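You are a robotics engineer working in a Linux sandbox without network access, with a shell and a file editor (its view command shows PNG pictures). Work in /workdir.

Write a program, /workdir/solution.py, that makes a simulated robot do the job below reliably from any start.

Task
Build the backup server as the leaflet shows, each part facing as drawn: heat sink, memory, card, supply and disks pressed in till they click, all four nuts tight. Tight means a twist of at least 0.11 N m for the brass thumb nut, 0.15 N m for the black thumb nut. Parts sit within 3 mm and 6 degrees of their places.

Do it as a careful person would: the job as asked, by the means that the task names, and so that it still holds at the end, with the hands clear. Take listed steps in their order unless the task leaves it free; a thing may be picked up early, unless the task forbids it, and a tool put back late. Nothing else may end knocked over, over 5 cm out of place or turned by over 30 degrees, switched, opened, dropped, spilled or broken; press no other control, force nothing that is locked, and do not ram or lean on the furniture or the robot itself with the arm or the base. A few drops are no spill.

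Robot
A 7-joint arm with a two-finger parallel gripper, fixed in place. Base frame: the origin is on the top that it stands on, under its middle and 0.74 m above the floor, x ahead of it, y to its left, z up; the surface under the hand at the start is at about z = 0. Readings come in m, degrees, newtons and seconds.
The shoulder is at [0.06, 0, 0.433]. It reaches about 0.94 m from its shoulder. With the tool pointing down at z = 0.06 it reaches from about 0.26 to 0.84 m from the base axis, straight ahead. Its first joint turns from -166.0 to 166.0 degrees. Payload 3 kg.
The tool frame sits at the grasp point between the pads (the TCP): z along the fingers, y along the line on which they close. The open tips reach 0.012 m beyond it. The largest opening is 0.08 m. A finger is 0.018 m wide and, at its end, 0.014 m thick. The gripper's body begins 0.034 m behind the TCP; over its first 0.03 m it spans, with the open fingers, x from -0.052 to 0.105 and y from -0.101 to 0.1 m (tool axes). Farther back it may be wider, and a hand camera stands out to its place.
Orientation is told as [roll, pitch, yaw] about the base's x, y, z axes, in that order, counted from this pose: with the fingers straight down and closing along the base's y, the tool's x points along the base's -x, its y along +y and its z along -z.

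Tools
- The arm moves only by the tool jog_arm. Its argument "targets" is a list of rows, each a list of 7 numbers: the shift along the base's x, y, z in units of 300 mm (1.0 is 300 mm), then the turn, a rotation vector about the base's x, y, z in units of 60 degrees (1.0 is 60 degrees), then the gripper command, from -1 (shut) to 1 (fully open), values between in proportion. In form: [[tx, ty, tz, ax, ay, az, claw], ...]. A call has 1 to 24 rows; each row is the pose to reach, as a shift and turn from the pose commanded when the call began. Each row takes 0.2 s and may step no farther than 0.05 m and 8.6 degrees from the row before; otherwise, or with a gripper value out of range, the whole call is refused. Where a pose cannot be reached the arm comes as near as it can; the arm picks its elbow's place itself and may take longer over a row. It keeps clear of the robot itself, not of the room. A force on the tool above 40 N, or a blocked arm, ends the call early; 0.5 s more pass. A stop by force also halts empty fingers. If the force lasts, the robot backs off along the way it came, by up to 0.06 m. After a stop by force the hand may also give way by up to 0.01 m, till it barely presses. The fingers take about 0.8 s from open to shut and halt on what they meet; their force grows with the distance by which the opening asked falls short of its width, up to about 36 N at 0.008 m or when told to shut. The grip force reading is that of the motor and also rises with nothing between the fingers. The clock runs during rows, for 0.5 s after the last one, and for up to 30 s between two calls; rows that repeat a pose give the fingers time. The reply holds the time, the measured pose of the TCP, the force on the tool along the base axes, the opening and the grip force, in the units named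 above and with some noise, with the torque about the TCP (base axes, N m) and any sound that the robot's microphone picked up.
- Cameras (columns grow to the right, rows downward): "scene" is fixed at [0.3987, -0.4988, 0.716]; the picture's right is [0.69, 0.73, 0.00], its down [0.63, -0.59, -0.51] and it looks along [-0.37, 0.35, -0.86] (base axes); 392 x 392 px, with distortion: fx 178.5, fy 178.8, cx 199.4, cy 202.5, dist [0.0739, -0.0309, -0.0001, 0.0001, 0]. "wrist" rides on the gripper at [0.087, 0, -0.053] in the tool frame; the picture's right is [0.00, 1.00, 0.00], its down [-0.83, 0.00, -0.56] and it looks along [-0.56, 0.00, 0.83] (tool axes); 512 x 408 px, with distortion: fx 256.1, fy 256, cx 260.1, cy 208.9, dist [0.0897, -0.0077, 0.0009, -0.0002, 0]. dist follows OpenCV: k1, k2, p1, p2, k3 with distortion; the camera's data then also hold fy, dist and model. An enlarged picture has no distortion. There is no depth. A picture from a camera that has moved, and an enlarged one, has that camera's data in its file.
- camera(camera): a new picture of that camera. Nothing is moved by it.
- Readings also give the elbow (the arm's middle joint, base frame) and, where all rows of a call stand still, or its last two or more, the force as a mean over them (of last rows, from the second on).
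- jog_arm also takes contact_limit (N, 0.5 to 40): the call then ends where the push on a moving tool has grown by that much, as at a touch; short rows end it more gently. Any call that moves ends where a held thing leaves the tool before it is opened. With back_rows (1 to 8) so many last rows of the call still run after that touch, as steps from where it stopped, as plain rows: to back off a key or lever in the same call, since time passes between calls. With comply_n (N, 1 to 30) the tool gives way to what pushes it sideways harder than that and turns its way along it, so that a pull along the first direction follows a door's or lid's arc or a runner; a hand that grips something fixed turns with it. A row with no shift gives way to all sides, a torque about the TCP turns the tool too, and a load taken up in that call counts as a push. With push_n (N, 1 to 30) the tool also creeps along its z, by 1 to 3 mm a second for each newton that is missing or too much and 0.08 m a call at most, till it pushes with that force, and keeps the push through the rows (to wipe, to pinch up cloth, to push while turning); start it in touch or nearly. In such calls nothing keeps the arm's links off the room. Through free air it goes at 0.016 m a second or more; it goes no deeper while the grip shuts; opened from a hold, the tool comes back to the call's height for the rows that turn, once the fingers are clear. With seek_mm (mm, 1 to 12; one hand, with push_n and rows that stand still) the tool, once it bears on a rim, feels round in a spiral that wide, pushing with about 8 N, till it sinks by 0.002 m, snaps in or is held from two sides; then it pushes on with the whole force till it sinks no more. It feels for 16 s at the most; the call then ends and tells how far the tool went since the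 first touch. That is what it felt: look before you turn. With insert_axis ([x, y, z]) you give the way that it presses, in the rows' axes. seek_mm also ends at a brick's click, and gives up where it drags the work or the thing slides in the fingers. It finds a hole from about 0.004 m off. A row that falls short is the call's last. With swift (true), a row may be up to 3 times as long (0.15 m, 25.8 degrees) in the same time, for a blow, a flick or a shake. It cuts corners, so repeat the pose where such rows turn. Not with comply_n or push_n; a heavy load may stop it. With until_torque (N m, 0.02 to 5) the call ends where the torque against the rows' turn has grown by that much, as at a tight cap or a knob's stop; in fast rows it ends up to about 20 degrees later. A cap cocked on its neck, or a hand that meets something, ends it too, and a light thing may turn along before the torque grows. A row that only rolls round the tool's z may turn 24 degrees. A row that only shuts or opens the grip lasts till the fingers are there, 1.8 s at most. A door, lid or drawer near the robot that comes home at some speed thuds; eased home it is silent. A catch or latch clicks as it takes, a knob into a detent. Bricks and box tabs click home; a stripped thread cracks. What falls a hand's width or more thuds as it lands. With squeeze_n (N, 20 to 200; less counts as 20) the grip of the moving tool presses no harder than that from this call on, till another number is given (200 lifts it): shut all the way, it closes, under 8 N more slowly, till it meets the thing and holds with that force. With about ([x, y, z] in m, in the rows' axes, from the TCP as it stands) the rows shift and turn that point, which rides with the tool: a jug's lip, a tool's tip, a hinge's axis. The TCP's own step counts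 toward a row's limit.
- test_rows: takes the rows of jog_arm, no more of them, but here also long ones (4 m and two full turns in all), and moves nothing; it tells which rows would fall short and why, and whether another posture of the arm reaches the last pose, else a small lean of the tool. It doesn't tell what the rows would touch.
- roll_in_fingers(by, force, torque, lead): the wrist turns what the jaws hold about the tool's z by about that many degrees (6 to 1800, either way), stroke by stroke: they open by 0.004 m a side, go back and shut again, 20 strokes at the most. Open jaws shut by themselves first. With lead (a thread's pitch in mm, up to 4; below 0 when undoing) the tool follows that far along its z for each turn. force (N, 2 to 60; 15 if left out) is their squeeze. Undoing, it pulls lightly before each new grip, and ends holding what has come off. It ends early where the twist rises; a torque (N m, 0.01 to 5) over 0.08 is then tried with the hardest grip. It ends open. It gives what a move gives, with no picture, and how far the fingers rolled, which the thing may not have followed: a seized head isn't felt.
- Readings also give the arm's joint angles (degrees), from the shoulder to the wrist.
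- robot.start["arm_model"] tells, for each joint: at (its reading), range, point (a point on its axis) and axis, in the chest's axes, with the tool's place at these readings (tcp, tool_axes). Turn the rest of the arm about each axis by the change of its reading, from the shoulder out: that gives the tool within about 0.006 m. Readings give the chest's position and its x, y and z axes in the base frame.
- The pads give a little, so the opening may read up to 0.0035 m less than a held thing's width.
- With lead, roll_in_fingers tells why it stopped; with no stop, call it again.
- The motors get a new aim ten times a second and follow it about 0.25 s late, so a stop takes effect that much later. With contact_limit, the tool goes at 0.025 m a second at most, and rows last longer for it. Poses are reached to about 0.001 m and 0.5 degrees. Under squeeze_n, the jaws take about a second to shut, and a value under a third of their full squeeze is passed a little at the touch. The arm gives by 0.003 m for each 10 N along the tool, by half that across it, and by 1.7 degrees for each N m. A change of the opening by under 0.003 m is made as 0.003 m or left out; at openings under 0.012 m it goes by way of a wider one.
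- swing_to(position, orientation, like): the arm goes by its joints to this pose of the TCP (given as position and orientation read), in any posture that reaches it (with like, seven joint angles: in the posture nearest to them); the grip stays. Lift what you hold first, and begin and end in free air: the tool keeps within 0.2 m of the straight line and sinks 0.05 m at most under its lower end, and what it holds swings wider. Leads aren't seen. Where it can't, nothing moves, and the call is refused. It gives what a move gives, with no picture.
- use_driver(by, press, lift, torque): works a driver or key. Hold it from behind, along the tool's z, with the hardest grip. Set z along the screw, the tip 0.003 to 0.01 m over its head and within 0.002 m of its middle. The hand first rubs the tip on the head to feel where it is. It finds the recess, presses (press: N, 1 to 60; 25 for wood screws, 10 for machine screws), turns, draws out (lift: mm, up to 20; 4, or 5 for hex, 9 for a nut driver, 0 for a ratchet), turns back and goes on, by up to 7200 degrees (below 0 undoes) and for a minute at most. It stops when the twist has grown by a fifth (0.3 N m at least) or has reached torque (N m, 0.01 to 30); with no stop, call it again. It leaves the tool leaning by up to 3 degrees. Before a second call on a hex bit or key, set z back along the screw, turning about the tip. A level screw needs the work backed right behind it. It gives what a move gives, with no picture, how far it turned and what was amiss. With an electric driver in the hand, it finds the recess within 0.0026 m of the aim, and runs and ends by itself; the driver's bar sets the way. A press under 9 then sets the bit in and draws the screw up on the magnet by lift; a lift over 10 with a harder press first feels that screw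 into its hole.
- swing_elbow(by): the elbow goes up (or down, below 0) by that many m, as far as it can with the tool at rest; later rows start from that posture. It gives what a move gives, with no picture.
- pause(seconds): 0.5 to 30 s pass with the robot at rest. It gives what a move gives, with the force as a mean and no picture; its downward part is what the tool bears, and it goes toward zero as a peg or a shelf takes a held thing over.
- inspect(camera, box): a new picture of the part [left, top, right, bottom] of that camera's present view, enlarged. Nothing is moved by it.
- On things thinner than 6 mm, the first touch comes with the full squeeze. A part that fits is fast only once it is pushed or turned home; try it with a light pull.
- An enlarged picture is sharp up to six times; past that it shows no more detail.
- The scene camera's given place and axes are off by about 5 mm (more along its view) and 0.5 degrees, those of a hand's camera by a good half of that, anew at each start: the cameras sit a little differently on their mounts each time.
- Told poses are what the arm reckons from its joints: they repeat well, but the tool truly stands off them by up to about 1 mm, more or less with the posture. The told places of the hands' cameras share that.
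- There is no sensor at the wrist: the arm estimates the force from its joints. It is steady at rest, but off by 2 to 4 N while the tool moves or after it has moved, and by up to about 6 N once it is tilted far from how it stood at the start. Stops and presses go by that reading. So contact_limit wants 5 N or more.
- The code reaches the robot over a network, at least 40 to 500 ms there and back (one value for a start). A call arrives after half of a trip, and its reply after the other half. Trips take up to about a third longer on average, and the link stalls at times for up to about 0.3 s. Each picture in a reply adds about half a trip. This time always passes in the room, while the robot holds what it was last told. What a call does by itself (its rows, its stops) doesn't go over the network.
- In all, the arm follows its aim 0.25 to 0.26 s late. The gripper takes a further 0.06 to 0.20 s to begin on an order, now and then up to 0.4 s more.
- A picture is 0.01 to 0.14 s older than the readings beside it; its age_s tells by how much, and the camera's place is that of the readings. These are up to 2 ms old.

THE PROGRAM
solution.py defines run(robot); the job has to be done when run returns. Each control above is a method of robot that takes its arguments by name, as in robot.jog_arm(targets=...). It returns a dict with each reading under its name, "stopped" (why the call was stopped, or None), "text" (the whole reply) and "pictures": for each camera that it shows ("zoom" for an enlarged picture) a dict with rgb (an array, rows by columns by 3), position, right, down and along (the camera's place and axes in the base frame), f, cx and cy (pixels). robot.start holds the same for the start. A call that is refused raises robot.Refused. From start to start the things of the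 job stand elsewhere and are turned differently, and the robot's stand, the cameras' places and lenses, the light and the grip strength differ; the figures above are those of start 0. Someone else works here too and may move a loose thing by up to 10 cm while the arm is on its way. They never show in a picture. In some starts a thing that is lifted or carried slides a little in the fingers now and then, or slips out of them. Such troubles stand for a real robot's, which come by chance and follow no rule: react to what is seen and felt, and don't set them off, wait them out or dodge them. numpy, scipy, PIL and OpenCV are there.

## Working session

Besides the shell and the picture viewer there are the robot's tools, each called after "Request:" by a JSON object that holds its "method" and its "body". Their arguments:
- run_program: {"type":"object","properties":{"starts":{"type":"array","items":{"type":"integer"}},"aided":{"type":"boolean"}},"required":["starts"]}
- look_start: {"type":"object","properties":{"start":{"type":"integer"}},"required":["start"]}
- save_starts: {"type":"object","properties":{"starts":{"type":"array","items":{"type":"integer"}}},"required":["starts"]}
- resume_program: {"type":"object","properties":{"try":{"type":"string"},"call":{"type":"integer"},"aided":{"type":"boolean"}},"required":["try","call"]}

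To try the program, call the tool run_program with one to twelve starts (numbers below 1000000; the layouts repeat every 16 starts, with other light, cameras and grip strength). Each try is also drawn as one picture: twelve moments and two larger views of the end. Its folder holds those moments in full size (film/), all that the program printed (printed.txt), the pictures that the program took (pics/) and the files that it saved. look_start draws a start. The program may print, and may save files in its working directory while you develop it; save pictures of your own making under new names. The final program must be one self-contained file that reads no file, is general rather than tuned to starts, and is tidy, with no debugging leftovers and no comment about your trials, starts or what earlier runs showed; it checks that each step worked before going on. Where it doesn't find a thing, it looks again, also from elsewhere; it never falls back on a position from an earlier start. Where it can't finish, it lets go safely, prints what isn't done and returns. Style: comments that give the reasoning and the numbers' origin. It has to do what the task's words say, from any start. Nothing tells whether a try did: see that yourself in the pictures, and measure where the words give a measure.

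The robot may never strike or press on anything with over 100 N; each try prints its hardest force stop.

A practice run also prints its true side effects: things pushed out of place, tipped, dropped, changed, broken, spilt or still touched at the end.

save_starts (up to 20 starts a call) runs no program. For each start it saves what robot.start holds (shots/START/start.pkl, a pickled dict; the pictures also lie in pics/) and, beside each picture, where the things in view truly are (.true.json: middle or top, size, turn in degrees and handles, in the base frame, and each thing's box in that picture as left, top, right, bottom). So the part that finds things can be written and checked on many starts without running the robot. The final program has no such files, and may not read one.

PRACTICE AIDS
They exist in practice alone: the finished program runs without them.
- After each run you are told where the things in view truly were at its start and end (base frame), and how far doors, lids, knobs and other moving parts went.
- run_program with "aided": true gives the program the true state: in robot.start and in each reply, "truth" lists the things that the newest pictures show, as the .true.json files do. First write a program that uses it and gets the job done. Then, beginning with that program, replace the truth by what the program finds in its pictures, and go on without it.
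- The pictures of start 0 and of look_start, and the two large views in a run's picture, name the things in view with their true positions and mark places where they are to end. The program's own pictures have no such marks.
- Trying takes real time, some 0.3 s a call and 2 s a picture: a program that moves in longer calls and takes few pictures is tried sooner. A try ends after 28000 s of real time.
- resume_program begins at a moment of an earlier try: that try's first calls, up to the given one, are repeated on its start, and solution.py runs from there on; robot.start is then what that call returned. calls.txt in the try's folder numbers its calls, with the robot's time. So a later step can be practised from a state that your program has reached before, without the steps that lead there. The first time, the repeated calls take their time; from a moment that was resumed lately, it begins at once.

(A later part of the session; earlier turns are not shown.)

```bash
cd /workdir && cat src/10_geometry.py src/20_arm.py
```

```text
import contextlib
import itertools
import math
import re

import cv2
import numpy as np
from scipy.optimize import least_squares
from scipy.spatial.transform import Rotation

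# Lengths are in metres and angles in degrees; part drawings are in millimetres.
MM = 0.001
X, Y, Z = np.eye(3)
SIDES = (1, -1)


class Trouble(Exception):
    """A step did not work out; the caller may try again."""


class Hindered(Trouble):
    """The arm could not work in the pose that was chosen; another pose may do."""


class Lost(Trouble):
    """A part is nowhere to be seen, so another try is of no use."""


def rot(axis, degrees):
    """Rotation matrices about x, y or z (axis 0, 1 or 2) for any array of angles."""
    angle = np.radians(np.asarray(degrees, float))
    i, j = (axis + 1) % 3, (axis + 2) % 3
    R = np.zeros(angle.shape + (3, 3))
    R[..., axis, axis] = 1
    R[..., i, i] = R[..., j, j] = np.cos(angle)
    R[..., j, i] = np.sin(angle)
    R[..., i, j] = -np.sin(angle)
    return R


def turn_by(rotation_vector):
    return Rotation.from_rotvec(rotation_vector, degrees=True).as_matrix()


def turn_between(first, second):
    """The rotation vector, in the outer frame, that takes one orientation to another."""
    return Rotation.from_matrix(second @ first.T).as_rotvec(degrees=True)


def wrap(degrees, period=360):
    return (degrees + period / 2) % period - period / 2


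def norm(v):
    return np.linalg.norm(v, axis=-1)


def unit(v):
    return v / np.maximum(norm(v), 1e-12)[..., None]


class Pose:
    """A rigid placement; `@` chains poses or places points."""

    def __init__(self, t=(0, 0, 0), R=np.eye(3)):
        self.t, self.R = np.array(t, float), np.array(R, float)

    def __matmul__(self, other):
        if isinstance(other, Pose):
            return Pose(self.t + self.R @ other.t, self.R @ other.R)
        return np.asarray(other) @ self.R.T + self.t

    @property
    def inv(self):
        return Pose(-self.R.T @ self.t, self.R.T)

    @property
    def yaw(self):
        return math.degrees(math.atan2(self.R[1, 0], self.R[0, 0]))

    @property
    def tilt(self):
        return math.degrees(math.acos(np.clip(self.R[2, 2], -1, 1)))

    def squared(self):
        """The same pose rid of rounding errors, which otherwise grow with each correction."""
        return Pose(self.t, Rotation.from_matrix(self.R).as_matrix())

    def shifted(self, by):
        return Pose(self.t + by, self.R)

    def towards(self, other, share):
        return Pose(self.t + share * (other.t - self.t), turn_by(share * turn_between(self.R, other.R)) @ self.R)


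def at(x, y, z, yaw=0):
    """A pose given in millimetres."""
    return Pose(np.array([x, y, z]) * MM, rot(2, yaw))


class Boxes:
    """Oriented boxes: centres, axes (as columns) and half sizes."""

    def __init__(self, centres, axes, halves):
        self.centres, self.axes, self.halves = centres, axes, halves

    @staticmethod
    def of(spans):
        """From rows of (x0, x1, y0, y1, z0, z1) in millimetres."""
        spans = np.array(spans, float).reshape(-1, 3, 2) * MM
        return Boxes(spans.mean(2), np.tile(np.eye(3), (len(spans), 1, 1)), abs(spans[..., 1] - spans[..., 0]) / 2)

    @staticmethod
    def join(sets):
        sets = list(sets) + [Boxes.of([])]
        return Boxes(*(np.concatenate([getattr(s, name) for s in sets]) for name in ("centres", "axes", "halves")))

    def placed(self, pose):
        return Boxes(pose @ self.centres, pose.R @ self.axes, self.halves)

    def lattice(self, spacing):
        """Points throughout the boxes."""
        return np.concatenate([
            centre + np.array(list(itertools.product(*(np.linspace(-h, h, 2 + int(2 * h / spacing)) for h in half)))) @ axes.T
            for centre, axes, half in zip(self.centres, self.axes, self.halves)])

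    def distances(self, points):
        local = np.einsum("kji,nkj->nki", self.axes, points[:, None] - self.centres)
        return norm(np.maximum(abs(local) - self.halves, 0)).min(1)

    def gaps(self, origins, turns, others, far=0.04):
        """For each placement of these boxes, a lower bound (at most `far`) on their distance to the others."""
        centres = origins[:, None] + np.einsum("nij,mj->nmi", turns, self.centres)
        local = np.einsum("kji,nmkj->nmki", others.axes, centres[:, :, None] - others.centres, optimize=True)
        rough = norm(np.maximum(abs(local) - others.halves, 0)) - norm(self.halves)[:, None]
        n, m, k = np.nonzero(rough < far)
        # Separating-axis test in the frame of the other box: six face normals and nine edge pairs.
        mine = others.axes[k].transpose(0, 2, 1) @ turns[n] @ self.axes[m]
        edges = mine.transpose(0, 2, 1)
        crossed = np.cross(np.eye(3)[None, :, None], edges[:, None]).reshape(-1, 9, 3)
        crossed = np.where(norm(crossed)[..., None] > 1e-3, unit(crossed), X)
        normals = np.concatenate([np.broadcast_to(np.eye(3), edges.shape), edges, crossed], 1)
        apart = (abs(normals @ local[n, m, k][..., None]) - abs(normals) @ others.halves[k][..., None]
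                 - abs(normals @ mine) @ self.halves[m][..., None])
        result = np.full(len(origins), far)
        np.minimum.at(result, n, apart[..., 0].max(1))
        return result


# ---------------------------------------------------------------------------------------------------------------------
# The arm: kinematics, clearance and motion
# ---------------------------------------------------------------------------------------------------------------------

# Link offsets and joint ranges as robot.start["arm_model"] gives them, reduced to the all-zero posture.
SHOULDER = np.array([0.06, 0, 0.433])
UPPER_ARM = np.array([0.0825, 0, 0.316])
FOREARM = np.array([-0.0825, 0, 0.384])
WRIST_TO_TCP = np.array([-0.088, 0, 0.207])
JOINT_RANGE = np.array([[-164, 164], [-99, 99], [-164, 164], [6, 174], [-164, 164], [-33, 179], [-209, 119]], float)
DOWN = np.diag([-1.0, 1, -1])  # the tool's axes at orientation [0, 0, 0]
FULL_OPENING = 0.08
OUT_OF_REACH = "out of reach"
TOUCH = 7  # N; the force reading wanders by up to 4 N while the arm moves

# Outlines, from the data sheet and pictures of the robot. Tool frame: palm (two steps), box on its back, camera,
# camera strut and flange; then the handle and the cable plug.
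HAND = Boxes.of([(-21, 21, -102, 102, -55, -34), (-29, 29, -103, 103, -100, -55), (-53, -20, -19, 19, -73, -34),
                 (74, 111, -15, 15, -80, -46), (25, 80, -6, 6, -97, -65), (-45, 45, -45, 45, -160, -100)])
FITTINGS = Boxes.of([(0, 75, -80, 0, -138, -102), (-35, 0, 0, 112, -118, -78)])
WRIST = Boxes.of([(-135, 50, -60, 60, -55, 55)])  # in the frame after joint 6
FOREARM_BULK = Boxes.of([(-55, 55, -60, 130, -200, 55), (-60, 60, -60, 60, -400, -200)])  # in the frame after joint 5
# The mounting plate overhangs the table; on it stand the foot and the column, here as balls (x, y, z, radius).
# The sizes include the berth that the arm itself gives them, as test_rows tells it.
PLATE = Boxes.of([(-300, 145, -130, 215, 64, 101)])
COLUMN = np.r_[[(45, 62, 163, 46), (66, 27, 166, 72), (71, 6, 165, 87), (66, 19, 127, 72), (66, 8, 185, 81)],
               np.linspace((60, 0, 240, 68), (60, 0, 500, 78), 11)] * MM
# A mast stands on the plate behind the column, and the arm does not keep clear of it by itself.
MAST = Boxes.of([(-205, -135, 135, 205, 100, 1000)])
# With the elbow folded, the wrist comes close to the shoulder's housing. Balls after joint 1, joint 5 and joint 6:
HOUSING = np.array([(0, y, 0, 56) for y in (-74, -37, 0, 37, 74)] + [(0, 0, -z, 57) for z in range(40, 201, 40)]) * MM
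FOREARM_BALLS = np.array([(0, 85, 0, 46), (0, 45, 0, 48), (0, 85, -60, 40), (0, 75, -120, 35), (0, 30, -200, 55)]) * MM
WRIST_BALLS = np.array([(0, 0, 0, 52), (-44, 0, 0, 48), (-88, 0, -40, 46), (-88, 0, 0, 46), (-88, 0, 60, 45)]) * MM
LINK_MARGIN = 0.016  # the arm stops when these come about this close
SWING_MARGIN = 0.028  # swing_to keeps this much farther off them than jog_arm does


def fingers(opening):
    """Pad and two steps of the slanted shank of each finger, in the tool frame."""
    half = opening / MM / 2
    steps = [(9, 0, 14, -9, 12), (9.5, 6, 22, -22, -9), (10.5, 14, 27, -34, -22)]
    return Boxes.of([(-x, x, side * (half + y0), side * (half + y1), z0, z1)
                     for side in (1, -1) for x, y0, y1, z0, z1 in steps])


def tool_turn(yaw, lean=0):
    """Tool axes for a yaw, leaning about the closing line; a positive lean raises the camera."""
    return rot(2, yaw) @ rot(1, lean) @ DOWN


def forward(q):
    """TCP, tool axes, wrist centre and the axes after joints 5 and 6, for an array of postures."""
    upper = rot(2, q[..., 0]) @ rot(1, q[..., 1]) @ rot(2, q[..., 2])
    fore = upper @ rot(1, q[..., 3])
    wrist = SHOULDER + upper @ UPPER_ARM + fore @ FOREARM
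    fifth = fore @ rot(2, q[..., 4])
    sixth = fifth @ rot(1, q[..., 5])
    return wrist + sixth @ WRIST_TO_TCP, sixth @ rot(2, q[..., 6]), wrist, fifth, sixth


def postures(pose, step=3.0):
    """All postures that reach a pose: joint 7 is swept, the rest follows in closed form."""
    q7 = np.arange(*JOINT_RANGE[6], step)
    sixth = pose.R @ rot(2, -q7)
    to_shoulder = SHOULDER - pose.t + sixth @ WRIST_TO_TCP
    a, b = norm(UPPER_ARM), norm(FOREARM)
    found = []
    with np.errstate(invalid="ignore"):
        q4 = np.degrees(np.arccos((norm(to_shoulder) ** 2 - a * a - b * b) / (2 * a * b))
                        + math.atan2(UPPER_ARM[0], UPPER_ARM[2]) - math.atan2(FOREARM[0], FOREARM[2]))
        from_fore = -(FOREARM + rot(1, -q4) @ UPPER_ARM)
        from_sixth = np.einsum("nji,nj->ni", sixth, to_shoulder)
        spread = np.arccos(from_fore[:, 2] / np.hypot(from_sixth[:, 0], from_sixth[:, 2]))
        for wrist_side in (1, -1):
            q6 = wrap(np.degrees(wrist_side * spread - np.arctan2(from_sixth[:, 0], from_sixth[:, 2])))
            v = np.einsum("nij,nj->ni", rot(1, q6), from_sixth)
            q5 = wrap(np.degrees(np.arctan2(from_fore[:, 1], from_fore[:, 0]) - np.arctan2(v[:, 1], v[:, 0])))
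            upper = sixth @ rot(1, -q6) @ rot(2, -q5) @ rot(1, -q4)
            for s in (1, -1):
                q1, q2, q3 = np.degrees([np.arctan2(s * upper[:, 1, 2], s * upper[:, 0, 2]),
                                         s * np.arccos(np.clip(upper[:, 2, 2], -1, 1)),
                                         np.arctan2(s * upper[:, 2, 1], -s * upper[:, 2, 0])])
                found.append(np.stack([q1, q2, q3, q4, q5, q6, q7], 1))
        found = np.concatenate(found)
        return found[joint_room(found) > 0.5]


def joint_room(q):
    return np.minimum(q - JOINT_RANGE[:, 0], JOINT_RANGE[:, 1] - q).min(-1)


def body_gaps(boxes, origins, turns):
    """Distance of tool-frame boxes from the robot's own plate, mast and column."""
    gaps = boxes.gaps(origins, turns, Boxes.join([PLATE, MAST]))
    local = np.einsum("nji,nkj->nki", turns, COLUMN[:, :3] - origins[:, None])
    local = np.einsum("mji,nkmj->nkmi", boxes.axes, local[:, :, None] - boxes.centres, optimize=True)
    return np.minimum(gaps, (norm(np.maximum(abs(local) - boxes.halves, 0)) - COLUMN[:, 3:]).min((1, 2)))


def shoulder_gaps(q):
    """Distance of the forearm and the wrist from the shoulder's housing, for an array of postures."""
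    _, _, wrist, fifth, sixth = forward(q)
    balls = np.concatenate([fifth @ FOREARM_BALLS[:, :3].T, sixth @ WRIST_BALLS[:, :3].T], 2) + (wrist - SHOULDER)[..., None]
    apart = norm((rot(2, -q[:, 0]) @ balls).transpose(0, 2, 1)[:, :, None] - HOUSING[:, :3])
    return (apart - np.r_[FOREARM_BALLS, WRIST_BALLS][:, 3:] - HOUSING[:, 3]).min((1, 2))


def mast_gaps(q):
    return FOREARM_BULK.gaps(*forward(q)[2:4], MAST)


def leeway(q):
    """How far (degrees) postures are from the joints' ends, or from the shoulder's housing at 3 mm a degree."""
    return np.minimum(joint_room(q), (shoulder_gaps(q) - LINK_MARGIN) / 0.003) if len(q) else np.zeros(0)


def stack(poses):
    return np.array([p.t for p in poses]), np.array([p.R for p in poses])


def line(first, last, spacing=0.01):
    count = 2 + int(max(norm(last.t - first.t) / spacing, norm(turn_between(first.R, last.R)) / 7))
    return [first.towards(last, share) for share in np.linspace(0, 1, count)]


class Clearance:
    """How much room the arm has among given obstacles, with a given opening and load (tool frame)."""

    def __init__(self, obstacles, opening, load=None):
        self.obstacles, self.opening = obstacles, opening
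        self.hand = Boxes.join([HAND, fingers(opening)] + ([] if load is None else [load]))
        self.moving = Boxes.join([self.hand, FITTINGS])

    def gaps(self, origins, turns):
        """For each pose of the tool, its distance from the things and from the robot's own body."""
        return self.moving.gaps(origins, turns, self.obstacles), body_gaps(self.hand, origins, turns)

    def to_things(self, poses):
        return self.moving.gaps(*stack(poses), self.obstacles).min()

    def to_body(self, poses):
        return body_gaps(self.hand, *stack(poses)).min()

    def are_open(self, things, body):
        """Whether a swing can begin or end at such distances."""
        return (things > 0.028) & (body > SWING_MARGIN + 0.004)

    def of_links(self, q):
        _, _, wrist, fifth, sixth = forward(q)
        return np.minimum.reduce([WRIST.gaps(wrist, sixth, self.obstacles), body_gaps(WRIST, wrist, sixth) + 0.01,
                                  FOREARM_BULK.gaps(wrist, fifth, self.obstacles), shoulder_gaps(q) - LINK_MARGIN])

    def allows(self, q, berth=0.012):
        return (self.of_links(q) > berth) & (mast_gaps(q) > 0)

    def of_postures(self, q):
        things, body = self.gaps(*forward(q)[:2])
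        return np.minimum.reduce([things, self.of_links(q), 4 * (body - SWING_MARGIN) + 0.01])

    def joint_room(self, poses):
        """How far (degrees) the joints stay from their ends along these poses, in the best posture that is clear."""
        choices, room = posture_choices(poses, np.zeros(7))
        return room[self.allows(choices)].max(initial=0) if len(choices) else 0

    def ways_out(self, poses):
        """Ways from the first pose to open air, shortest first: straight up, then level, outwards or sideways."""
        tool = poses[0]
        headings = rot(2, [0, 45, -45, 90, -90]) @ unit((tool.t - SHOULDER) * [1, 1, 0])
        shifts = np.arange(0, 0.23, 0.01)[:, None, None, None] * Z + headings[:, None] * np.arange(0, 0.12, 0.01)[:, None]
        origins = tool.t + shifts.reshape(-1, 3)
        things, body = np.reshape(self.gaps(origins, np.tile(tool.R, (len(origins), 1, 1))), (2, *shifts.shape[:3]))
        clear = ((np.minimum.accumulate(body[:, :1, :1]) > min(body[0, 0, 0], 0) - 0.002) & self.are_open(things, body)
                 & (np.minimum.accumulate(things, 2) > 0.011) & (np.minimum.accumulate(body, 2) > 0))
        shifts = sorted(shifts[clear], key=lambda shift: shift[2] + 1.3 * norm(shift[:2]) - 0.2 * shift @ headings[0])
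        while shifts:
            way = [tool.shifted(shifts[0] * Z), tool.shifted(shifts[0])]
            if self.joint_room(way[::-1] + poses) > 2:
                yield way
            shifts = [shift for shift in shifts if norm(shift - shifts[0]) > 0.018]

    def ways_off(self, tool):
        """The ends of straight ways outwards from the robot's foot that draw away from things, longest first."""
        outwards = unit((tool.t - SHOULDER) * [1, 1, 0])
        for reach, turn, lift in itertools.product((0.1, 0.06, 0.03), (0, 35, -35, 70, -70), (0.04, 0, 0.08, 0.13, -0.03)):
            way = line(tool, tool.shifted(reach * rot(2, turn) @ outwards + lift * Z), 0.005)
            things = self.gaps(*stack(way))[0]
            if (things > np.minimum(things[0] + 0.3 * norm(stack(way)[0] - tool.t), 0.008) - 0.003).all():
                yield way[-1]


def posture_choices(poses, near):
    """Postures for the first pose, best first, from which the following poses can be reached in the same manner."""
    start = postures(poses[0])
    room = leeway(start)
    for pose in poses[1:]:
        later = postures(pose)
        if not len(start) or not len(later):
            return start[:0], room[:0]
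        # Joints 1 and 3 trade off freely while the upper arm is upright, so the wrist and elbow tell the manner.
        change = abs(start[:, None, 3:] - later[None, :, 3:]).max(2)
        change = np.maximum(change, abs(start[:, None, :3] - later[None, :, :3]).max(2) / 3)
        room = np.minimum(room, np.where(change < 35, leeway(later)[None] - change / 20, -1).max(1))
    cost = (-12 * np.minimum(room, 12) + 0.25 * abs(start - near).max(1) + 2 * np.maximum(abs(start[:, 1]) - 50, 0)
            + 0.3 * abs(start[:, 2]))
    order = np.argsort(cost)
    order = order[room[order] > 0]
    return start[order], room[order]


def joint_line(first, last, spacing=2.5):
    return np.linspace(first, last, 2 + int(abs(last - first).max() / spacing))


def plan_path(start, goal, clearance, random):
    """Corner postures of a clear path in joint space, or None. Low paths with a wide berth are tried first."""
    ends = np.array([start, goal])
    end_tcp, end_turns = forward(ends)[:2]
    end_gaps = clearance.of_postures(ends)
    if end_gaps.min() < 0.002:
        return None
    least_down = min(0.7, -end_turns[:, 2, 2].max() - 0.1)  # the tool stays within 45 degrees of pointing down
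    least_to_mast = min(0, mast_gaps(ends).min() - 0.002)

    def clear(q, berth):
        tcp, turns = forward(q)[:2]
        if tcp[:, 2].max() > end_tcp[:, 2].max() + headroom or mast_gaps(q).min() < least_to_mast:
            return False
        # An end may itself lie closer to something; the berth asked for grows with the distance from it.
        wanted = np.clip((end_gaps - 0.002 + 0.15 * norm(tcp[:, None] - end_tcp)).min(1), 0.002, berth)
        return (-turns[:, 2, 2]).min() > least_down and (clearance.of_postures(q) >= wanted).all()

    def free(a, b, berth):
        q = joint_line(a, b)
        return clear(q[::4], berth) and clear(q, berth)

    def sample():
        q = start + (goal - start) * random.uniform(-0.1, 1.1)
        q += random.normal(0, 1, 7) * [15, 12, 15, 10, 20, 15, 25] * random.uniform(0.3, 2) - [0, 8, 0, 4, 0, 0, 0]
        return np.clip(q, JOINT_RANGE[:, 0] + 3, JOINT_RANGE[:, 1] - 3)

    for berth, headroom, rounds in ((0.03, 0.1, 120), (0.02, 0.14, 200), (0.018, 0.3, 200), (0.010, 1, 400)):
        if free(start, goal, berth):
            return [goal]
        trees = [[start]], [[goal]]  # each entry is the path from that end to a node
        for _ in range(rounds):
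            q = sample()
            if not clear(q[None], berth):
                continue
            links = []
            for tree in trees:
                nearest = sorted(tree, key=lambda path: norm(path[-1] - q) + 10 * len(path))[:2]
                links.append(next((path for path in nearest if free(path[-1], q, berth)), None))
                if links[-1]:
                    tree.append(links[-1] + [q])
            if all(links):
                path, corners = links[0] + [q] + links[1][::-1], []
                while len(path) > 1:
                    skip = next(i for i in range(len(path) - 1, 0, -1) if i == 1 or free(path[0], path[i], berth))
                    path = path[skip:]
                    corners.append(path[0])
                return corners
    return None


def routes(first, last):
    """Ways for the tool round the robot from one pose to another: ever higher and wider, and turning either way."""
    offsets = [pose.t - SHOULDER for pose in (first, last)]
    bearings, radii = np.array([(math.degrees(math.atan2(v[1], v[0])), norm(v[:2])) for v in offsets]).T
    short = wrap(Pose(R=last.R @ first.R.T).yaw)
    for lift, bulge in sorted(itertools.product((0, 0.03, 0.07, 0.12), (0, 0.04, 0.09)), key=sum):
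        level = max(first.t[2], last.t[2]) + lift
        for turn in (short, short - math.copysign(360, short)):
            lean = turn_between(first.R, rot(2, -turn) @ last.R)
            yield turn, [Pose(SHOULDER * X + level * Z + rot(2, np.interp(s, (0, 1), bearings)) @ X
                              * (np.interp(s, (0, 1), radii) + bulge * math.sin(math.pi * s)),
                              rot(2, s * turn) @ turn_by(s * lean) @ first.R) for s in np.linspace(0, 1, 9)] + [last]


def through(corners, spacing):
    """Poses along the straight lines between corners, less the first."""
    return [pose for a, b in zip(corners, corners[1:]) for pose in line(a, b, spacing)[1:]]


class Arm:
    """The robot's controls, with the commanded pose kept track of."""

    def __init__(self, robot):
        self.robot = robot
        self.random = np.random.default_rng(0)
        self.opening = FULL_OPENING  # as commanded
        self.heard = ""
        self.has_lost_load = False
        self.note(robot.start)
        self.aim = self.pose

    def note(self, reply):
        self.reply = reply
        self.pose = Pose(reply["position"], Rotation.from_euler("xyz", reply["orientation"], degrees=True).as_matrix() @ DOWN)
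        self.q = np.array(reply["joint angles"])
        self.width = reply["width"]
        self.force = np.array(reply.get("mean force", reply["ft_force"]))
        self.heard += "".join(re.findall("heard:.*", reply["text"]))
        if "left the tool" in (reply.get("stopped") or ""):
            self.aim, self.has_lost_load = self.pose, True
            raise Trouble("the part slipped out of the fingers")
        return reply

    @property
    def has_clicked(self):
        """A catch takes with a snap and comes undone with a pop."""
        return self.heard.rfind("snap") > self.heard.rfind("pop")

    def rows(self, poses, openings=None):
        return [[*map(float, (p.t - self.aim.t) / 0.3), *map(float, turn_between(self.aim.R, p.R) / 60),
                 float(2 * opening / FULL_OPENING - 1)] for p, opening in zip(poses, openings or itertools.repeat(self.opening))]

    def run_rows(self, poses, openings=None, **options):
        """One jog_arm call through these poses; returns why it stopped early, or None."""
        reply = self.robot.jog_arm(targets=self.rows(poses, openings), **options)
        self.opening = openings[-1] if openings else self.opening
        self.note(reply)
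        stopped = reply["stopped"] or (OUT_OF_REACH if OUT_OF_REACH in reply["text"] else None)
        self.aim = self.pose if stopped or "push_n" in options else poses[-1]
        return stopped

    def follow(self, corners, step=0.02, **options):
        """Goes along straight lines; returns why it stopped early, or None."""
        poses = through([self.aim] + list(corners), step) + [corners[-1]]
        for first in range(0, len(poses), 24):
            stopped = self.run_rows(poses[first:first + 24], **options)
            if stopped:
                return stopped
        return None

    def shift(self, by, **options):
        return self.follow([self.aim.shifted(by)], **options)

    def go(self, *corners, step=0.02):
        """Moves through free air, where any stop is trouble."""
        stopped = self.follow(corners, step)
        if stopped:
            raise Hindered("the arm stopped on its way: " + stopped)

    def settle(self, goal, point=0 * Z):
        """Goes to a nearby pose, with a point of the tool's frame right on its place.

        The joints stick and slip, so the arm stops up to 1 mm off its aim; but its readings tell by how much.
        """
        aim = goal
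        for gain in (0.7, 0.5, 0.5, 0.4, 0.4, 0.4):
            self.go(aim, step=0.008)
            miss = goal @ point - self.pose @ point
            LOG("    settle", miss / MM, turn_between(self.pose.R, goal.R))
            if norm(miss[:2]) < 0.55 * MM and abs(miss[2]) < 1 * MM:
                break
            aim = aim.shifted(gain * miss)

    def can_follow(self, corners):
        return "fall short" not in self.robot.test_rows(targets=self.rows(corners))["text"]

    def can_reach(self, pose, opening):
        """Whether, by the arm's own reckoning, some posture reaches this pose clear of the robot itself."""
        text = self.robot.test_rows(targets=self.rows([pose], [opening]))["text"]
        return "fall short" not in text or "another posture" in text

    def set_opening(self, opening):
        self.opening = opening
        # Letting go of a part that has latched can jolt the arm into a stop, which also halts the fingers.
        if self.run_rows([self.aim] * 2) and opening:
            self.run_rows([self.aim] * 2)

    def swing(self, goal_q):
        """Follows the straight line in joint space, in stretches short enough for swing_to to take them directly."""
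        q, stretch = joint_line(self.q, goal_q)[1:], 12
        while len(q):
            end = q[:stretch][-1]
            tcp, turn = forward(end)[:2]
            orientation = Rotation.from_matrix(turn @ DOWN).as_euler("xyz", degrees=True)
            try:
                reply = self.note(self.robot.swing_to(position=tcp.tolist(), orientation=orientation.tolist(), like=end.tolist()))
            except self.robot.Refused:
                if stretch == 1:
                    return False
                stretch //= 2
                continue
            self.aim = self.pose if reply["stopped"] else Pose(tcp, turn)
            if reply["stopped"]:
                raise Hindered("the arm stopped on its way: " + reply["stopped"])
            q = q[stretch:]
        return True

    def is_well_placed(self, poses, clearance):
        """Whether the present posture, carried on through these poses, keeps the links off things and off each other."""
        q = self.q[None]
        for options in map(postures, poses):
            if not len(options):
                return False
            q = options[np.argmin(abs(options - q) @ [0.3, 0.3, 0.3, 0.3, 1, 0.3, 1])][None]
            if shoulder_gaps(q)[0] < min(0.04, shoulder_gaps(options).max() - 0.015):
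                return False
        return clearance.allows(q, 0.008)[0] and joint_room(self.q) > 0.5

    def unfold(self, clearance):
        """Close to its foot the folded arm may be unable to rise or to turn, so it reaches out. Returns if it did."""
        is_folded = norm((self.aim.t - SHOULDER)[:2]) < 0.36 or leeway(self.q[None])[0] < 2
        end = next((end for end in clearance.ways_off(self.aim) if self.can_follow([end])), None) if is_folded else None
        LOG("unfold", self.aim.t / MM, end and end.t / MM)
        return end is not None and not self.follow([end], 0.005, contact_limit=2 * TOUCH)

    def rise(self, clearance):
        """Gets the hand into open air, or at least up as far as it goes."""
        for attempt in range(4):
            if clearance.are_open(*clearance.gaps(*stack([self.aim])))[0]:
                return
            for way in itertools.islice(clearance.ways_out([self.aim]), 15):
                if self.can_follow(way) and not self.follow(way):
                    return
            if not attempt:  # short of the end of its reach, where the folded arm would jam
                lift = next((lift for lift in (0.04, 0.025, 0.01) if self.can_follow([self.aim.shifted((lift + 0.012) * Z)])), 0)
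                self.shift(lift * Z, step=0.01)
            elif not self.unfold(clearance):
                return

    def travel(self, poses, clearance):
        """Goes to the first pose through free air, in a posture that can go on through the others, if it can."""
        return self.cross_over(poses, clearance) or self.unfold(clearance) and self.cross_over(poses, clearance)

    def cross_over(self, poses, clearance):
        self.rise(clearance)
        berth = np.clip(clearance.to_things([self.aim, poses[0]]) - 0.002, 0.003, 0.025)
        failed = []
        for turn, route in routes(self.aim, poses[0]):
            way = through([self.aim] + route, 0.02)
            if failed.count(turn) < 3 and clearance.to_things(way) > berth and clearance.to_body(way) > 0.008:
                if self.can_follow(route + poses[1:]):
                    stopped = self.follow(route, 0.04)
                    if stopped not in (None, OUT_OF_REACH):
                        raise Hindered("the arm stopped on its way: " + stopped)
                    if not stopped and self.is_well_placed(poses, clearance) and self.can_follow(poses):
                        return True
                    break
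                failed.append(turn)
        # The arm does not get there in its present manner, so it changes its posture on the way.
        LOG("swing", self.q.round(), len(failed))
        choices = posture_choices(poses, self.q)[0]
        if len(choices):
            choices = choices[clearance.allows(choices)]
        for _ in range(4):
            if not len(choices):
                break
            goal = choices[0]
            choices = choices[abs(choices - goal)[:, 4:].max(1) > 12]
            corners = plan_path(self.q, goal, clearance, self.random)
            if corners and all(self.swing(corner) for corner in corners) and self.can_follow(poses):
                return True
        return False
```

```bash
cd /workdir && cat src/40_parts.py; sed -n 1,200p src/45_scene.py
```

```text
# ---------------------------------------------------------------------------------------------------------------------
# The kit. Sizes are measured from close pictures, to about 0.1 mm. Each part's origin is the middle of its underside,
# and its axes are those of the chassis when it faces as the leaflet draws it: x towards the disks, y to the supply.
# ---------------------------------------------------------------------------------------------------------------------

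FLOOR, STANDOFF, BOARD_TOP, SHOULDER_OF_POST = 8, 15, 3, 108.7
BOARD_PLACE = (-82, -35)
HOLES = ((-53, -50), (53, 44))  # in the board; the studs stand under them
STUD_TOP, POST_TOP = 30, 131
SOCKET, CHIPSET, CARD_SLOT, MEMORY_SLOTS = (32, -30), (-17, -9), (-52, -4), ((-16, 28), (-16, 51))
SUPPLY_PLACE, FAN_PLACES, POSTS = (-85, 73), ((12, -50), (12, 50)), ((76, -90), (76, 90))
BAYS = [(100, 26 * (i - 2.5)) for i in range(6)]
DISK_ORDER = ("blue", "orange", "blue", "blue", "orange", "blue")


def pockets(places, length, width, z, colour):
    """Solids and lines of pockets. Their rims are flat for 1.65 mm and then slope inwards, to lead a part in."""
    return ([block(about(x, length), about(y, width), z, colour) for x, y in places],
            [frame(about(x, length - 3.3), about(y, width - 3.3), z[1]) for x, y in places])


def assembled(*groups):
    return Shape(*([item for group in groups for item in group[i]] for i in range(2)))


def chassis_shape():
    x, y = (-155, 155), (-110.6, 108)
    walls = [block(span, y, (0, 22), "steel") for span in ((-155, -152.3), (152.3, 155))]
    walls += [block(x, span, (0, 22), "steel") for span in ((-110.6, -107.9), (105.3, 108))]
    solids, lines = walls + [block(x, y, (0, FLOOR))], [frame((-152.3, 152.3), (-107.9, 105.3), FLOOR)]
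    for hole in itertools.product(*zip(*HOLES)):
        place = np.add(BOARD_PLACE, hole)
        solids.append(rod(*place, 11.2, (FLOOR, STANDOFF), "brass"))
        if hole in HOLES:
            solids.append(rod(*place, 4.9, (STANDOFF, STUD_TOP - 1.6), "steel"))
    for place in POSTS:
        solids += [rod(*place, 10.4, (FLOOR, SHOULDER_OF_POST)),
                   rod(*place, 6, (SHOULDER_OF_POST, POST_TOP - 1.7), "steel")]
        top = ring((*place, SHOULDER_OF_POST), 12.1, sides=6, phase=30)
        lines += [top, np.stack([top[:, 0], top[:, 0] * [1, 1, 0] + FLOOR * MM * Z], 1)]
    return assembled((solids, lines), pockets([SUPPLY_PLACE], 117.3, 51.3, (FLOOR, 22), "steel"),
                     pockets(FAN_PLACES, 22.2, 57.2, (FLOOR, 32), "black"),
                     pockets(BAYS, 79, 21.1, (FLOOR, 63), "dark"))


def board_shape():
    x, y = SOCKET
    solids = [block(130, 125, (0, BOARD_TOP), "green"),
              block(about(CHIPSET[0], 22), about(CHIPSET[1], 22), (BOARD_TOP, 23), "black"),
              block(about(x, 13.6), about(y, 13.6), (BOARD_TOP, 3.2), "dark"),
              block(about(x, 35.4), about(y, 35.4), (BOARD_TOP, 3.1), "brass")]
    for a in SIDES:
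        solids += [block(about(x + a * 19.8, 1.8), about(y, 41.4), (BOARD_TOP, 6), "pale"),
                   block(about(x, 41.4), about(y + a * 19.8, 1.8), (BOARD_TOP, 6), "pale")]
        for b in SIDES:  # the corner brackets that take the heat sink
            solids += [block(about(x + a * 25.8, 1.6), about(y + b * 21.1, 11), (BOARD_TOP, 15), "black"),
                       block(about(x + a * 21.1, 11), about(y + b * 25.8, 1.6), (BOARD_TOP, 15), "black")]
    return assembled((solids, [ring((*hole, BOARD_TOP), 6.8) for hole in HOLES]),
                     pockets([CARD_SLOT], 10.55, 51.25, (BOARD_TOP, 10), "pale"),
                     pockets(MEMORY_SLOTS, 75.2, 10.55, (BOARD_TOP, 10), "blue"))


def disk_shape(colour):
    label = [loop(np.array([[-29.5, -5.9, 13.3], [29.5, -5.9, 13.3], [29.5, -5.9, 86.7], [-29.5, -5.9, 86.7]]) * MM)]
    return Shape([block(69.7, 11.8, (0, 94.8), "steel"), block(69.7, 11.8, (94.8, 100), colour),
                  block((3.2, 32.6), 9.6, (100, 119.6), colour), block(71, 13, (0, 20))], label)


def nut_shape(head, neck, neck_height, bore, colour):
    top = neck_height + 10
    return Shape([rod(0, 0, head, (neck_height, top), colour), rod(0, 0, neck, (0, neck_height), colour)],
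                 [ring((0, 0, z), bore) for z in (0, top)])


RESTS = {"upright": np.eye(3), "on +x": rot(1, 90), "on -x": rot(1, -90), "on +y": rot(0, -90), "on -y": rot(0, 90),
         "upside down": rot(1, 180)}


class Kind:
    """A sort of part: its looks, its bulk, the turn after which it is the same again, and how many the kit has."""

    def __init__(self, name, colour, shape, hull, period, count=1):
        self.name, self.colour, self.shape, self.hull = name, colour, shape, Boxes.of(hull)
        self.period, self.count = period, count
        # Nuts are round, and they come lying any way up.
        self.rests = ["upright", "on +x", "upside down"] if period == 0 else list(RESTS)
        self.usual_rests = self.rests if period == 0 else ["upright"]

    def rest_at(self, pose):
        """The way of resting that a pose comes nearest to."""
        return max(RESTS, key=lambda rest: RESTS[rest][2] @ pose.R[2])

    def colour_in(self, rest):
        """The most telling colour: the supply's label and the processor's lid may be out of sight."""
        hidden = self is SUPPLY and rest != "upright" or self is PROCESSOR and rest == "upside down"
        return self.shape.colours[0] if hidden else self.colour


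def span(place, length, width, low, high):
    return *about(place[0], length), *about(place[1], width), low, high


MIDDLE = (0, 0)
CHASSIS = Kind("chassis", "dark", chassis_shape(),
               [(-155, 155, -111, 108, 0, FLOOR), (-155, -152, -111, 108, 0, 22), (152, 155, -111, 108, 0, 22),
                (-155, 155, -111, -108, 0, 22), (-155, 155, 105, 108, 0, 22), (60.5, 139.5, -76, 76, 0, 63),
                span(SUPPLY_PLACE, 117, 51, 0, 22)] + [span(p, 22, 57, 0, 32) for p in FAN_PLACES]
               + [span(p, 11, 11, 0, SHOULDER_OF_POST) for p in POSTS] + [span(p, 6, 6, 0, POST_TOP) for p in POSTS]
               + [span(np.add(BOARD_PLACE, h), 5, 5, 0, STUD_TOP) for h in HOLES], 360)
BOARD = Kind("mainboard", "green", board_shape(),
             [span(MIDDLE, 130, 125, 0, BOARD_TOP), span(CHIPSET, 22, 22, 0, 23), span(CARD_SLOT, 10.5, 51, 0, 10),
              span(SOCKET, 41, 41, 0, BOARD_TOP)] + [span(p, 75, 10.5, 0, 10) for p in MEMORY_SLOTS]
             + [span(np.add(SOCKET, (a * 21, b * 21)), 11, 11, 0, 15) for a in SIDES for b in SIDES], 360)
BRASS_NUT = Kind("brass thumb nut", "brass", nut_shape(19, 12.8, 12.1, 5.5, "brass"), [span(MIDDLE, 17.5, 17.5, 12, 22), span(MIDDLE, 12.8, 12.8, 0, 12)], 0, 2)
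PROCESSOR = Kind("processor", "tin", Shape([block(33.8, 33.8, (0, 1.5), "green"), block(32.3, 32.3, (1.5, 6), "tin")]),
                 [span(MIDDLE, 34, 34, 0, 6)], 90)
HEAT_SINK = Kind("heat sink", "copper", Shape([block(45.8, 45.7, (0, 5.5), "copper")]
                                    + [block(46, about(4.04 * (i - 5.5), 1.75), (5.5, 32), "copper") for i in range(12)]),
                 [span(MIDDLE, 46, 46, 0, 32)], 180)
MEMORY = Kind("memory module", "green", Shape([block(68, 1.6, (0, 30), "green"), block(69, 4, (0, 7))]
                                     + [block(about(16 * (i - 1.5), 12), 3.7, (11, 27.1), "black") for i in range(4)]),
              [span(MIDDLE, 68, 3.7, 0, 30)], 180, 2)
CARD = Kind("card", "red", Shape([block(1.65, 44, (0, 46.1), "red"), block(13.8, (-21.8, -3.1), (28.3, 43.9), "steel"),
                           block(3.7, (0, 16.1), (14.2, 31.1), "black"), block(4, 45, (0, 7))]),
            [span(MIDDLE, 3.7, 44, 0, 46), (-7, 7, -22, -3, 28, 44)], 360)
SUPPLY = Kind("power supply", "yellow", Shape([block(109.2, 43.3, (0, 39.8), "black"),
                                     block((-49.7, 5.7), 32.2, (39.8, 39.9), "yellow")]),
              [span(MIDDLE, 110, 44, 0, 40)], 360)
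FAN = Kind("fan", "grey", Shape([block(15.1, 50, (0, 50.1), "grey"), block(16, 51, (0, 9))], [ring((x, 0, 25.1), 45.8, 0) for x in (-7.5, 7.5)]),
           [span(MIDDLE, 15, 50, 0, 50)], 180, 2)
DISKS = {colour: Kind(colour + " disk", colour, disk_shape(colour), [span(MIDDLE, 70, 12, 0, 100), (3, 33, -5, 5, 100, 120)],
                      360, DISK_ORDER.count(colour)) for colour in ("orange", "blue")}
BAR = Kind("clamp bar", "yellow", Shape([block(16, 202.2, (0, 9.6), "yellow")], [ring((0, y, 9.6), 7.7) for y in (-90, 90)]),
           [span(MIDDLE, 16, 202, 0, 10)], 180)
BLACK_NUT = Kind("black thumb nut", "graphite", nut_shape(24, 14, 8.1, 6.6, "graphite"), [span(MIDDLE, 22, 22, 8, 18), span(MIDDLE, 14, 14, 0, 8)], 0, 2)


def fixture(length, width, z, is_pocket=False):
    """A mat, or a stand or pocket on one."""
    solids, rim = pockets([MIDDLE], length, width, z, "mat")
    return Kind("fixture", "mat", Shape(solids, rim * is_pocket), [span(MIDDLE, length, width, *z)], 180)


# What keeps a part upright on its mat, in the part's frame.
HOLDERS = {PROCESSOR: fixture(24, 24, (-8, 0)), MEMORY: fixture(76, 11.5, (0, 8), True),
           CARD: fixture(11.5, 52, (0, 8), True), FAN: fixture(23, 58.3, (0, 10), True),
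           **dict.fromkeys(DISKS.values(), fixture(78.3, 20.3, (0, 22), True))}
# The leaflet is an A3 sheet that leans back at 60 degrees, 8 mm up from where its plane meets the table.
LEAFLET_SLOPE = Pose(R=rot(0, 60)) @ at(0, 8, 0)
LEAFLET_FRAMES = [frame(420, (0, 297), 0), frame(402, (8, 94), 0), frame(402, (95, 182), 0), frame((-122, -41), (8, 182), 0)]
LEAFLET = Kind("leaflet", "pale", Shape([block(420, (4, 5), (0, 1))], [LEAFLET_SLOPE @ f for f in LEAFLET_FRAMES]), [], 360)
LEAFLET.hull = Boxes.join([Boxes.of([(-212, 212, 0, 299, -150, 0)]).placed(LEAFLET_SLOPE), Boxes.of([(-212, 212, 3, 160, 0, 8)])])
LEAFLET_SHEET = Shape([block(420, (0, 297), (-2, 0))])
LEAFLET_GROUND = Boxes.of([(-212, 212, 0, 400, 0, 8)])  # covered by it, or out of reach behind it
# Large things come first, so that small ones are not mistaken for details of them.
KINDS = [BOARD, SUPPLY, BAR, *DISKS.values(), HEAT_SINK, CARD, MEMORY, FAN, PROCESSOR, BRASS_NUT, BLACK_NUT]


# ---------------------------------------------------------------------------------------------------------------------
# The scene: what lies where
# ---------------------------------------------------------------------------------------------------------------------

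MAT, STAND = 8 * MM, 16 * MM  # heights of the mats, and of the processor's stand on one
TABLE = Boxes.of([(-1000, 1000, -1000, 1000, -100, 0)])
# Before anything is known: the tallest part is 131 mm, and the leaflet stands somewhere beyond half a metre.
ANY_PART = Boxes.of([(-1000, 1000, -1000, 1000, -100, 140)])
UNKNOWN_ROOM = Boxes.join([ANY_PART] + [Boxes.of([(500, 1000, -200, 200, 0, 270)]).placed(at(0, 0, 0, a)) for a in (-70, -35, 0, 35)])
# Places to look down from, in the chassis' frame (mm): over the mats at its two ends, then farther afield.
LOOKOUTS = [(320, -90), (290, 100), (-300, 70), (-330, -130), (-430, 40), (-200, -60), (0, -20), (200, 20), (400, 130),
            (500, -180), (200, -260), (-200, -260), (-500, -180)]
SURVEY_HEIGHT = 0.36
SEEN, SURE, CERTAIN = 0.45, 0.58, 0.68  # a part at its true pose shows 0.55 to 0.95 of its edges, a false match seldom 0.5


class Thing:
    def __init__(self, kind, pose):
        self.kind, self.pose = kind, pose
        self.fitted = False  # True once it is built in
        self.level = None  # the height of what it was set down on
        self.views = []  # close pictures from several sides, kept while it lies as it fell
        self.attempts = 0  # at fetching it

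    @property
    def hull(self):
        return self.kind.hull.placed(self.pose)

    @property
    def middle(self):
        return self.pose @ self.kind.shape.middle

    @property
    def lowest(self):
        hull = self.hull
        return (hull.centres[:, 2] - (abs(hull.axes[:, 2]) * hull.halves).sum(1)).min()

    def flattened(self):
        """The same part turned about its middle till it lies level, and which of its axes is then upright."""
        up = np.argmax(abs(self.pose.R[2]))
        upward = self.pose.R[:, up] * np.sign(self.pose.R[2, up])
        turn = Rotation.align_vectors([Z], [upward])[0].as_matrix() @ self.pose.R
        return Thing(self.kind, Pose(self.middle - turn @ self.kind.shape.middle, turn)), np.arange(3) == up

    def gap_to(self, boxes):
        return self.kind.hull.gaps(self.pose.t[None], self.pose.R[None], boxes)[0]

    def overlaps(self, other):
        """Whether two parts reach into each other by more than errors of measuring explain."""
        return self.gap_to(other.hull) < (-0.002 if other.kind is self.kind else -0.005)


def grid(centre, radius, step):
    line = np.arange(-radius, radius + step, step)
    spots = np.stack(np.meshgrid(line, line), -1).reshape(-1, 2)
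    return spots[norm(spots) <= radius] + centre[:2]


class Scene:
    """Takes pictures with the wrist camera and keeps track of the things that they show."""

    def __init__(self, arm):
        self.arm = arm
        self.lens = arm.robot.start["pictures"]["wrist"]
        self.camera = arm.pose.inv @ View(self.lens, Pose()).told  # in the tool frame
        self.mount, self.white = Pose(), None
        self.chassis = self.leaflet = None
        self.things, self.fixtures, self.lost, self.sketches = [], [], [], {}
        self.mat_spots = []  # where the pictures showed the mats' colour
        self.seats = []  # the empty seats that the part which is being sought may have fallen into

    def obstacles(self, *without):
        if self.leaflet is None:
            return UNKNOWN_ROOM
        return Boxes.join([TABLE, self.leaflet.hull] + [t.hull for t in self.things + self.fixtures if t not in without])

    def screens(self):
        hand, plate = (Shape([(c, h + 0.001, False, None) for c, h in zip(boxes.centres, boxes.halves)])
                       for boxes in (fingers(self.arm.width), PLATE))
        sheet = [(LEAFLET_SHEET, self.leaflet.pose @ LEAFLET_SLOPE)] if self.leaflet else []
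        return [(hand, self.arm.pose), (plate, Pose())] + sheet + [(t.kind.shape, t.pose) for t in self.things + self.fixtures]

    def shoot(self, box):
        picture = self.arm.robot.inspect(camera="wrist", box=[int(round(b)) for b in box])["pictures"]["zoom"]
        return View(picture, self.mount, self.screens(), self.white)

    def wide(self):
        return self.shoot([0, 0, *self.lens["rgb"].shape[1::-1]])

    def quarters(self):
        half = np.array(self.lens["rgb"].shape[1::-1]) // 2
        return [self.shoot([*(corner * half), *((corner + 1) * half)]) for corner in np.array([[0, 0], [1, 0], [0, 1], [1, 1]])]

    def close_up(self, points, margin, sought=None):
        """A picture enlarged as far as it still takes in these points with a margin (m); sharp up to six times."""
        local = (self.arm.pose @ self.camera @ self.mount).inv @ points
        depth = np.maximum(local[:, 2:], 0.02)
        flat = local[:, :2] / depth
        pixels = flat * (1 + self.lens["dist"][0] * np.minimum(norm(flat), 1.3) ** 2)[:, None] * self.lens["f"]
        size = np.array(self.lens["rgb"].shape[1::-1])
        low, high = (np.clip(pick(pixels + side * margin / depth * self.lens["f"], 0) + (self.lens["cx"], self.lens["cy"]), 0, size)
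                     for pick, side in ((np.min, -1), (np.max, 1)))
        extent = size * max(((high - low) / size).max(), 1 / 6)
        corner = np.clip((low + high - extent) / 2, 0, size - extent)
        view = self.shoot([*corner, *(corner + extent)])
        # The part that is sought may have moved, so it hides nothing at its old place.
        view.screens = [(shape, pose) for shape, pose in view.screens if not sought or pose is not sought.pose]
        return view

    def go_look(self, target, distance, slants=(0,), unlike=None):
        """Brings the camera's axis onto a point, by the easiest yaw that gives a free view, and no nearer than is safe.
        Returns whether it got there. The way of looking differs by 22 degrees or more from `unlike`, if that is given."""
        clearance = Clearance(Boxes.join([self.obstacles(), ANY_PART]), self.arm.opening)
        in_the_way = Boxes.join([PLATE] + [thing.hull for thing in self.things
                                           if thing.kind is CHASSIS or thing.hull.distances(target[None])[0] > 0.005])
        ahead = math.degrees(math.atan2(target[1], target[0]))
        tilt = math.degrees(math.acos(self.camera.R[2, 2]))

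        def is_hidden(R):
            sight = target - np.arange(0.03, 0.2, 0.005)[:, None] * (R @ self.camera.R[:, 2])
            return in_the_way.distances(sight).min() < 0.01

        turns = [tool_turn(ahead + turn, tilt - slant) for slant in slants for turn in (0, 35, -35, 70, -70, 110, -110, 180)]
        options = []
        for R in sorted(turns, key=is_hidden):
            if unlike is None or R @ self.camera.R[:, 2] @ unit(unlike) < math.cos(math.radians(22)):
                poses = [Pose(target - R @ (self.camera @ (d * Z)), R) for d in distance + np.arange(0, 0.13, 0.02)]
                options += list(itertools.compress(poses, clearance.are_open(*clearance.gaps(*stack(poses)))))[:1]
        options = (pose for pose in options if clearance.joint_room([pose]) > 4)
        return any(self.arm.travel([pose], clearance) for pose in itertools.islice(options, 8))

    def sketch(self, kind, rest):
        if (kind, rest) not in self.sketches:
            self.sketches[kind, rest] = Sketch(kind.shape, kind.colour_in(rest), RESTS[rest])
        return self.sketches[kind, rest]

    def tint(self, kind, pose, views):
        """The share of a part's most telling colour that the pictures show where it should be."""
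        sketch = self.sketch(kind, kind.rest_at(pose))
        points = sketch.rest.inv @ sketch.groups[1][0]
        values = []
        for view in views:
            maps, stride = view.clues(2)
            pixels = view.project(pose @ points[view.in_sight(kind.shape, pose, points)])
            values += list(maps[(*(np.rint(pixels[:, ::-1]).astype(int) // stride).T, sketch.key_layer)])
        return np.sum(values, dtype=float) / 255 / (len(values) + 3)

    def measure(self, kind, guess, views, spread, pivot=None):
        """A part's pose near a guess, and how sure that is, from 0 to 1."""
        views = [v for v in views if v.shows(v.project(guess @ kind.shape.middle), -0.5 * kind.shape.radius * v.f / 0.3)] or views
        pose, share = fit(kind.shape, guess, views, spread, pivot)
        return pose, share * min(1, 0.3 + 1.2 * self.tint(kind, pose, views))

    def candidates(self, kind, views, centre, radius, fallen):
        """Where round a point the pictures may show a part of this kind: (sureness, pose), best first."""
        found, by_edges = [], fallen and kind.period
        heights = np.arange(0, 0.07, 0.02) if fallen else [0, MAT] + [STAND] * (kind is PROCESSOR)
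        if by_edges:  # a box that may lie any way is tried on the straight edges that the pictures show
            edges = edges_in_space(views)
            edges = edges[norm((edges.mean(1) - centre)[:, :2]) < radius + kind.shape.radius][:500]
            middles, turns = boxes_on(edges, kind.hull.halves[0])
            lowest = middles[:, 2] - abs(turns[:, 2]) @ kind.hull.halves[0]
            middles += turns @ (kind.shape.middle - kind.hull.centres[0])
            possible = (lowest > -0.008) & (lowest < 0.12) & (norm((middles - centre)[:, :2]) < radius)
            nearest = np.argmax(turns[:, 2] @ np.array([turn[2] for turn in RESTS.values()]).T, 1)
            LOG("   edges", len(edges), int(possible.sum()))
        for rest in kind.rests if fallen else kind.usual_rests:
            sketch = self.sketch(kind, rest)
            period = 360 if "on" in rest.split() else kind.period
            if by_edges:
                chosen = possible & (nearest == list(RESTS).index(rest))
                seeds = sketch.from_poses(views, middles[chosen], turns[chosen])
            else:
                seeds = sketch.from_grid(views, self.free_spots(centre, radius, fallen), heights, period, fallen)
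            places = sketch.refine(views, *seeds, period, 2 * kind.count + 2, fallen)
            for place, rating in zip(places, sketch.rate(places, views, 0.002, 120, fallen)):
                if rating > 0.45:
                    tip = 1.5 if rest == "upright" and not fallen else 6
                    pose, sureness = self.measure(kind, sketch.pose(place), views, (1.5, 1.5, 2.5, tip, tip, 3))
                    likely = self.likelihood(Thing(kind, pose)) if fallen else 1
                    found.append((math.sqrt(sureness * rating) * likely, pose))
        return sorted(found, key=lambda entry: -entry[0])

    def find_chassis(self):
        """Looks ahead and to both sides till it sees the chassis; returns its pose and the pictures."""
        views = []
        for bearing in (0, -35, 35, -70, 70):
            if self.go_look(rot(2, bearing) @ [0.35, 0, 0], 0.42):
                views.append(self.wide())
                if self.chassis is None:
                    self.white = table_grey(views)
                for view in views:
                    view.white, view.screens = self.white, view.screens[:2]
                sketch = self.sketch(CHASSIS, "upright")
                seeds = sketch.from_grid(views, lambda step: grid(np.array([0.3, 0]), 0.3, step), [0], 360)
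                places = sketch.refine(views, *seeds, 360, 3)
                found = [fit(CHASSIS.shape, sketch.pose(p), views[-1:], (4, 4, 3, 0.4, 0.4, 1)) for p in places]
                pose, share = max(found, key=lambda entry: entry[1], default=(None, 0))
                LOG("chassis", [round(f[1], 2) for f in found])
                if share > (0.45 if self.chassis is None else 0.35):  # later on, parts hide much of it
```

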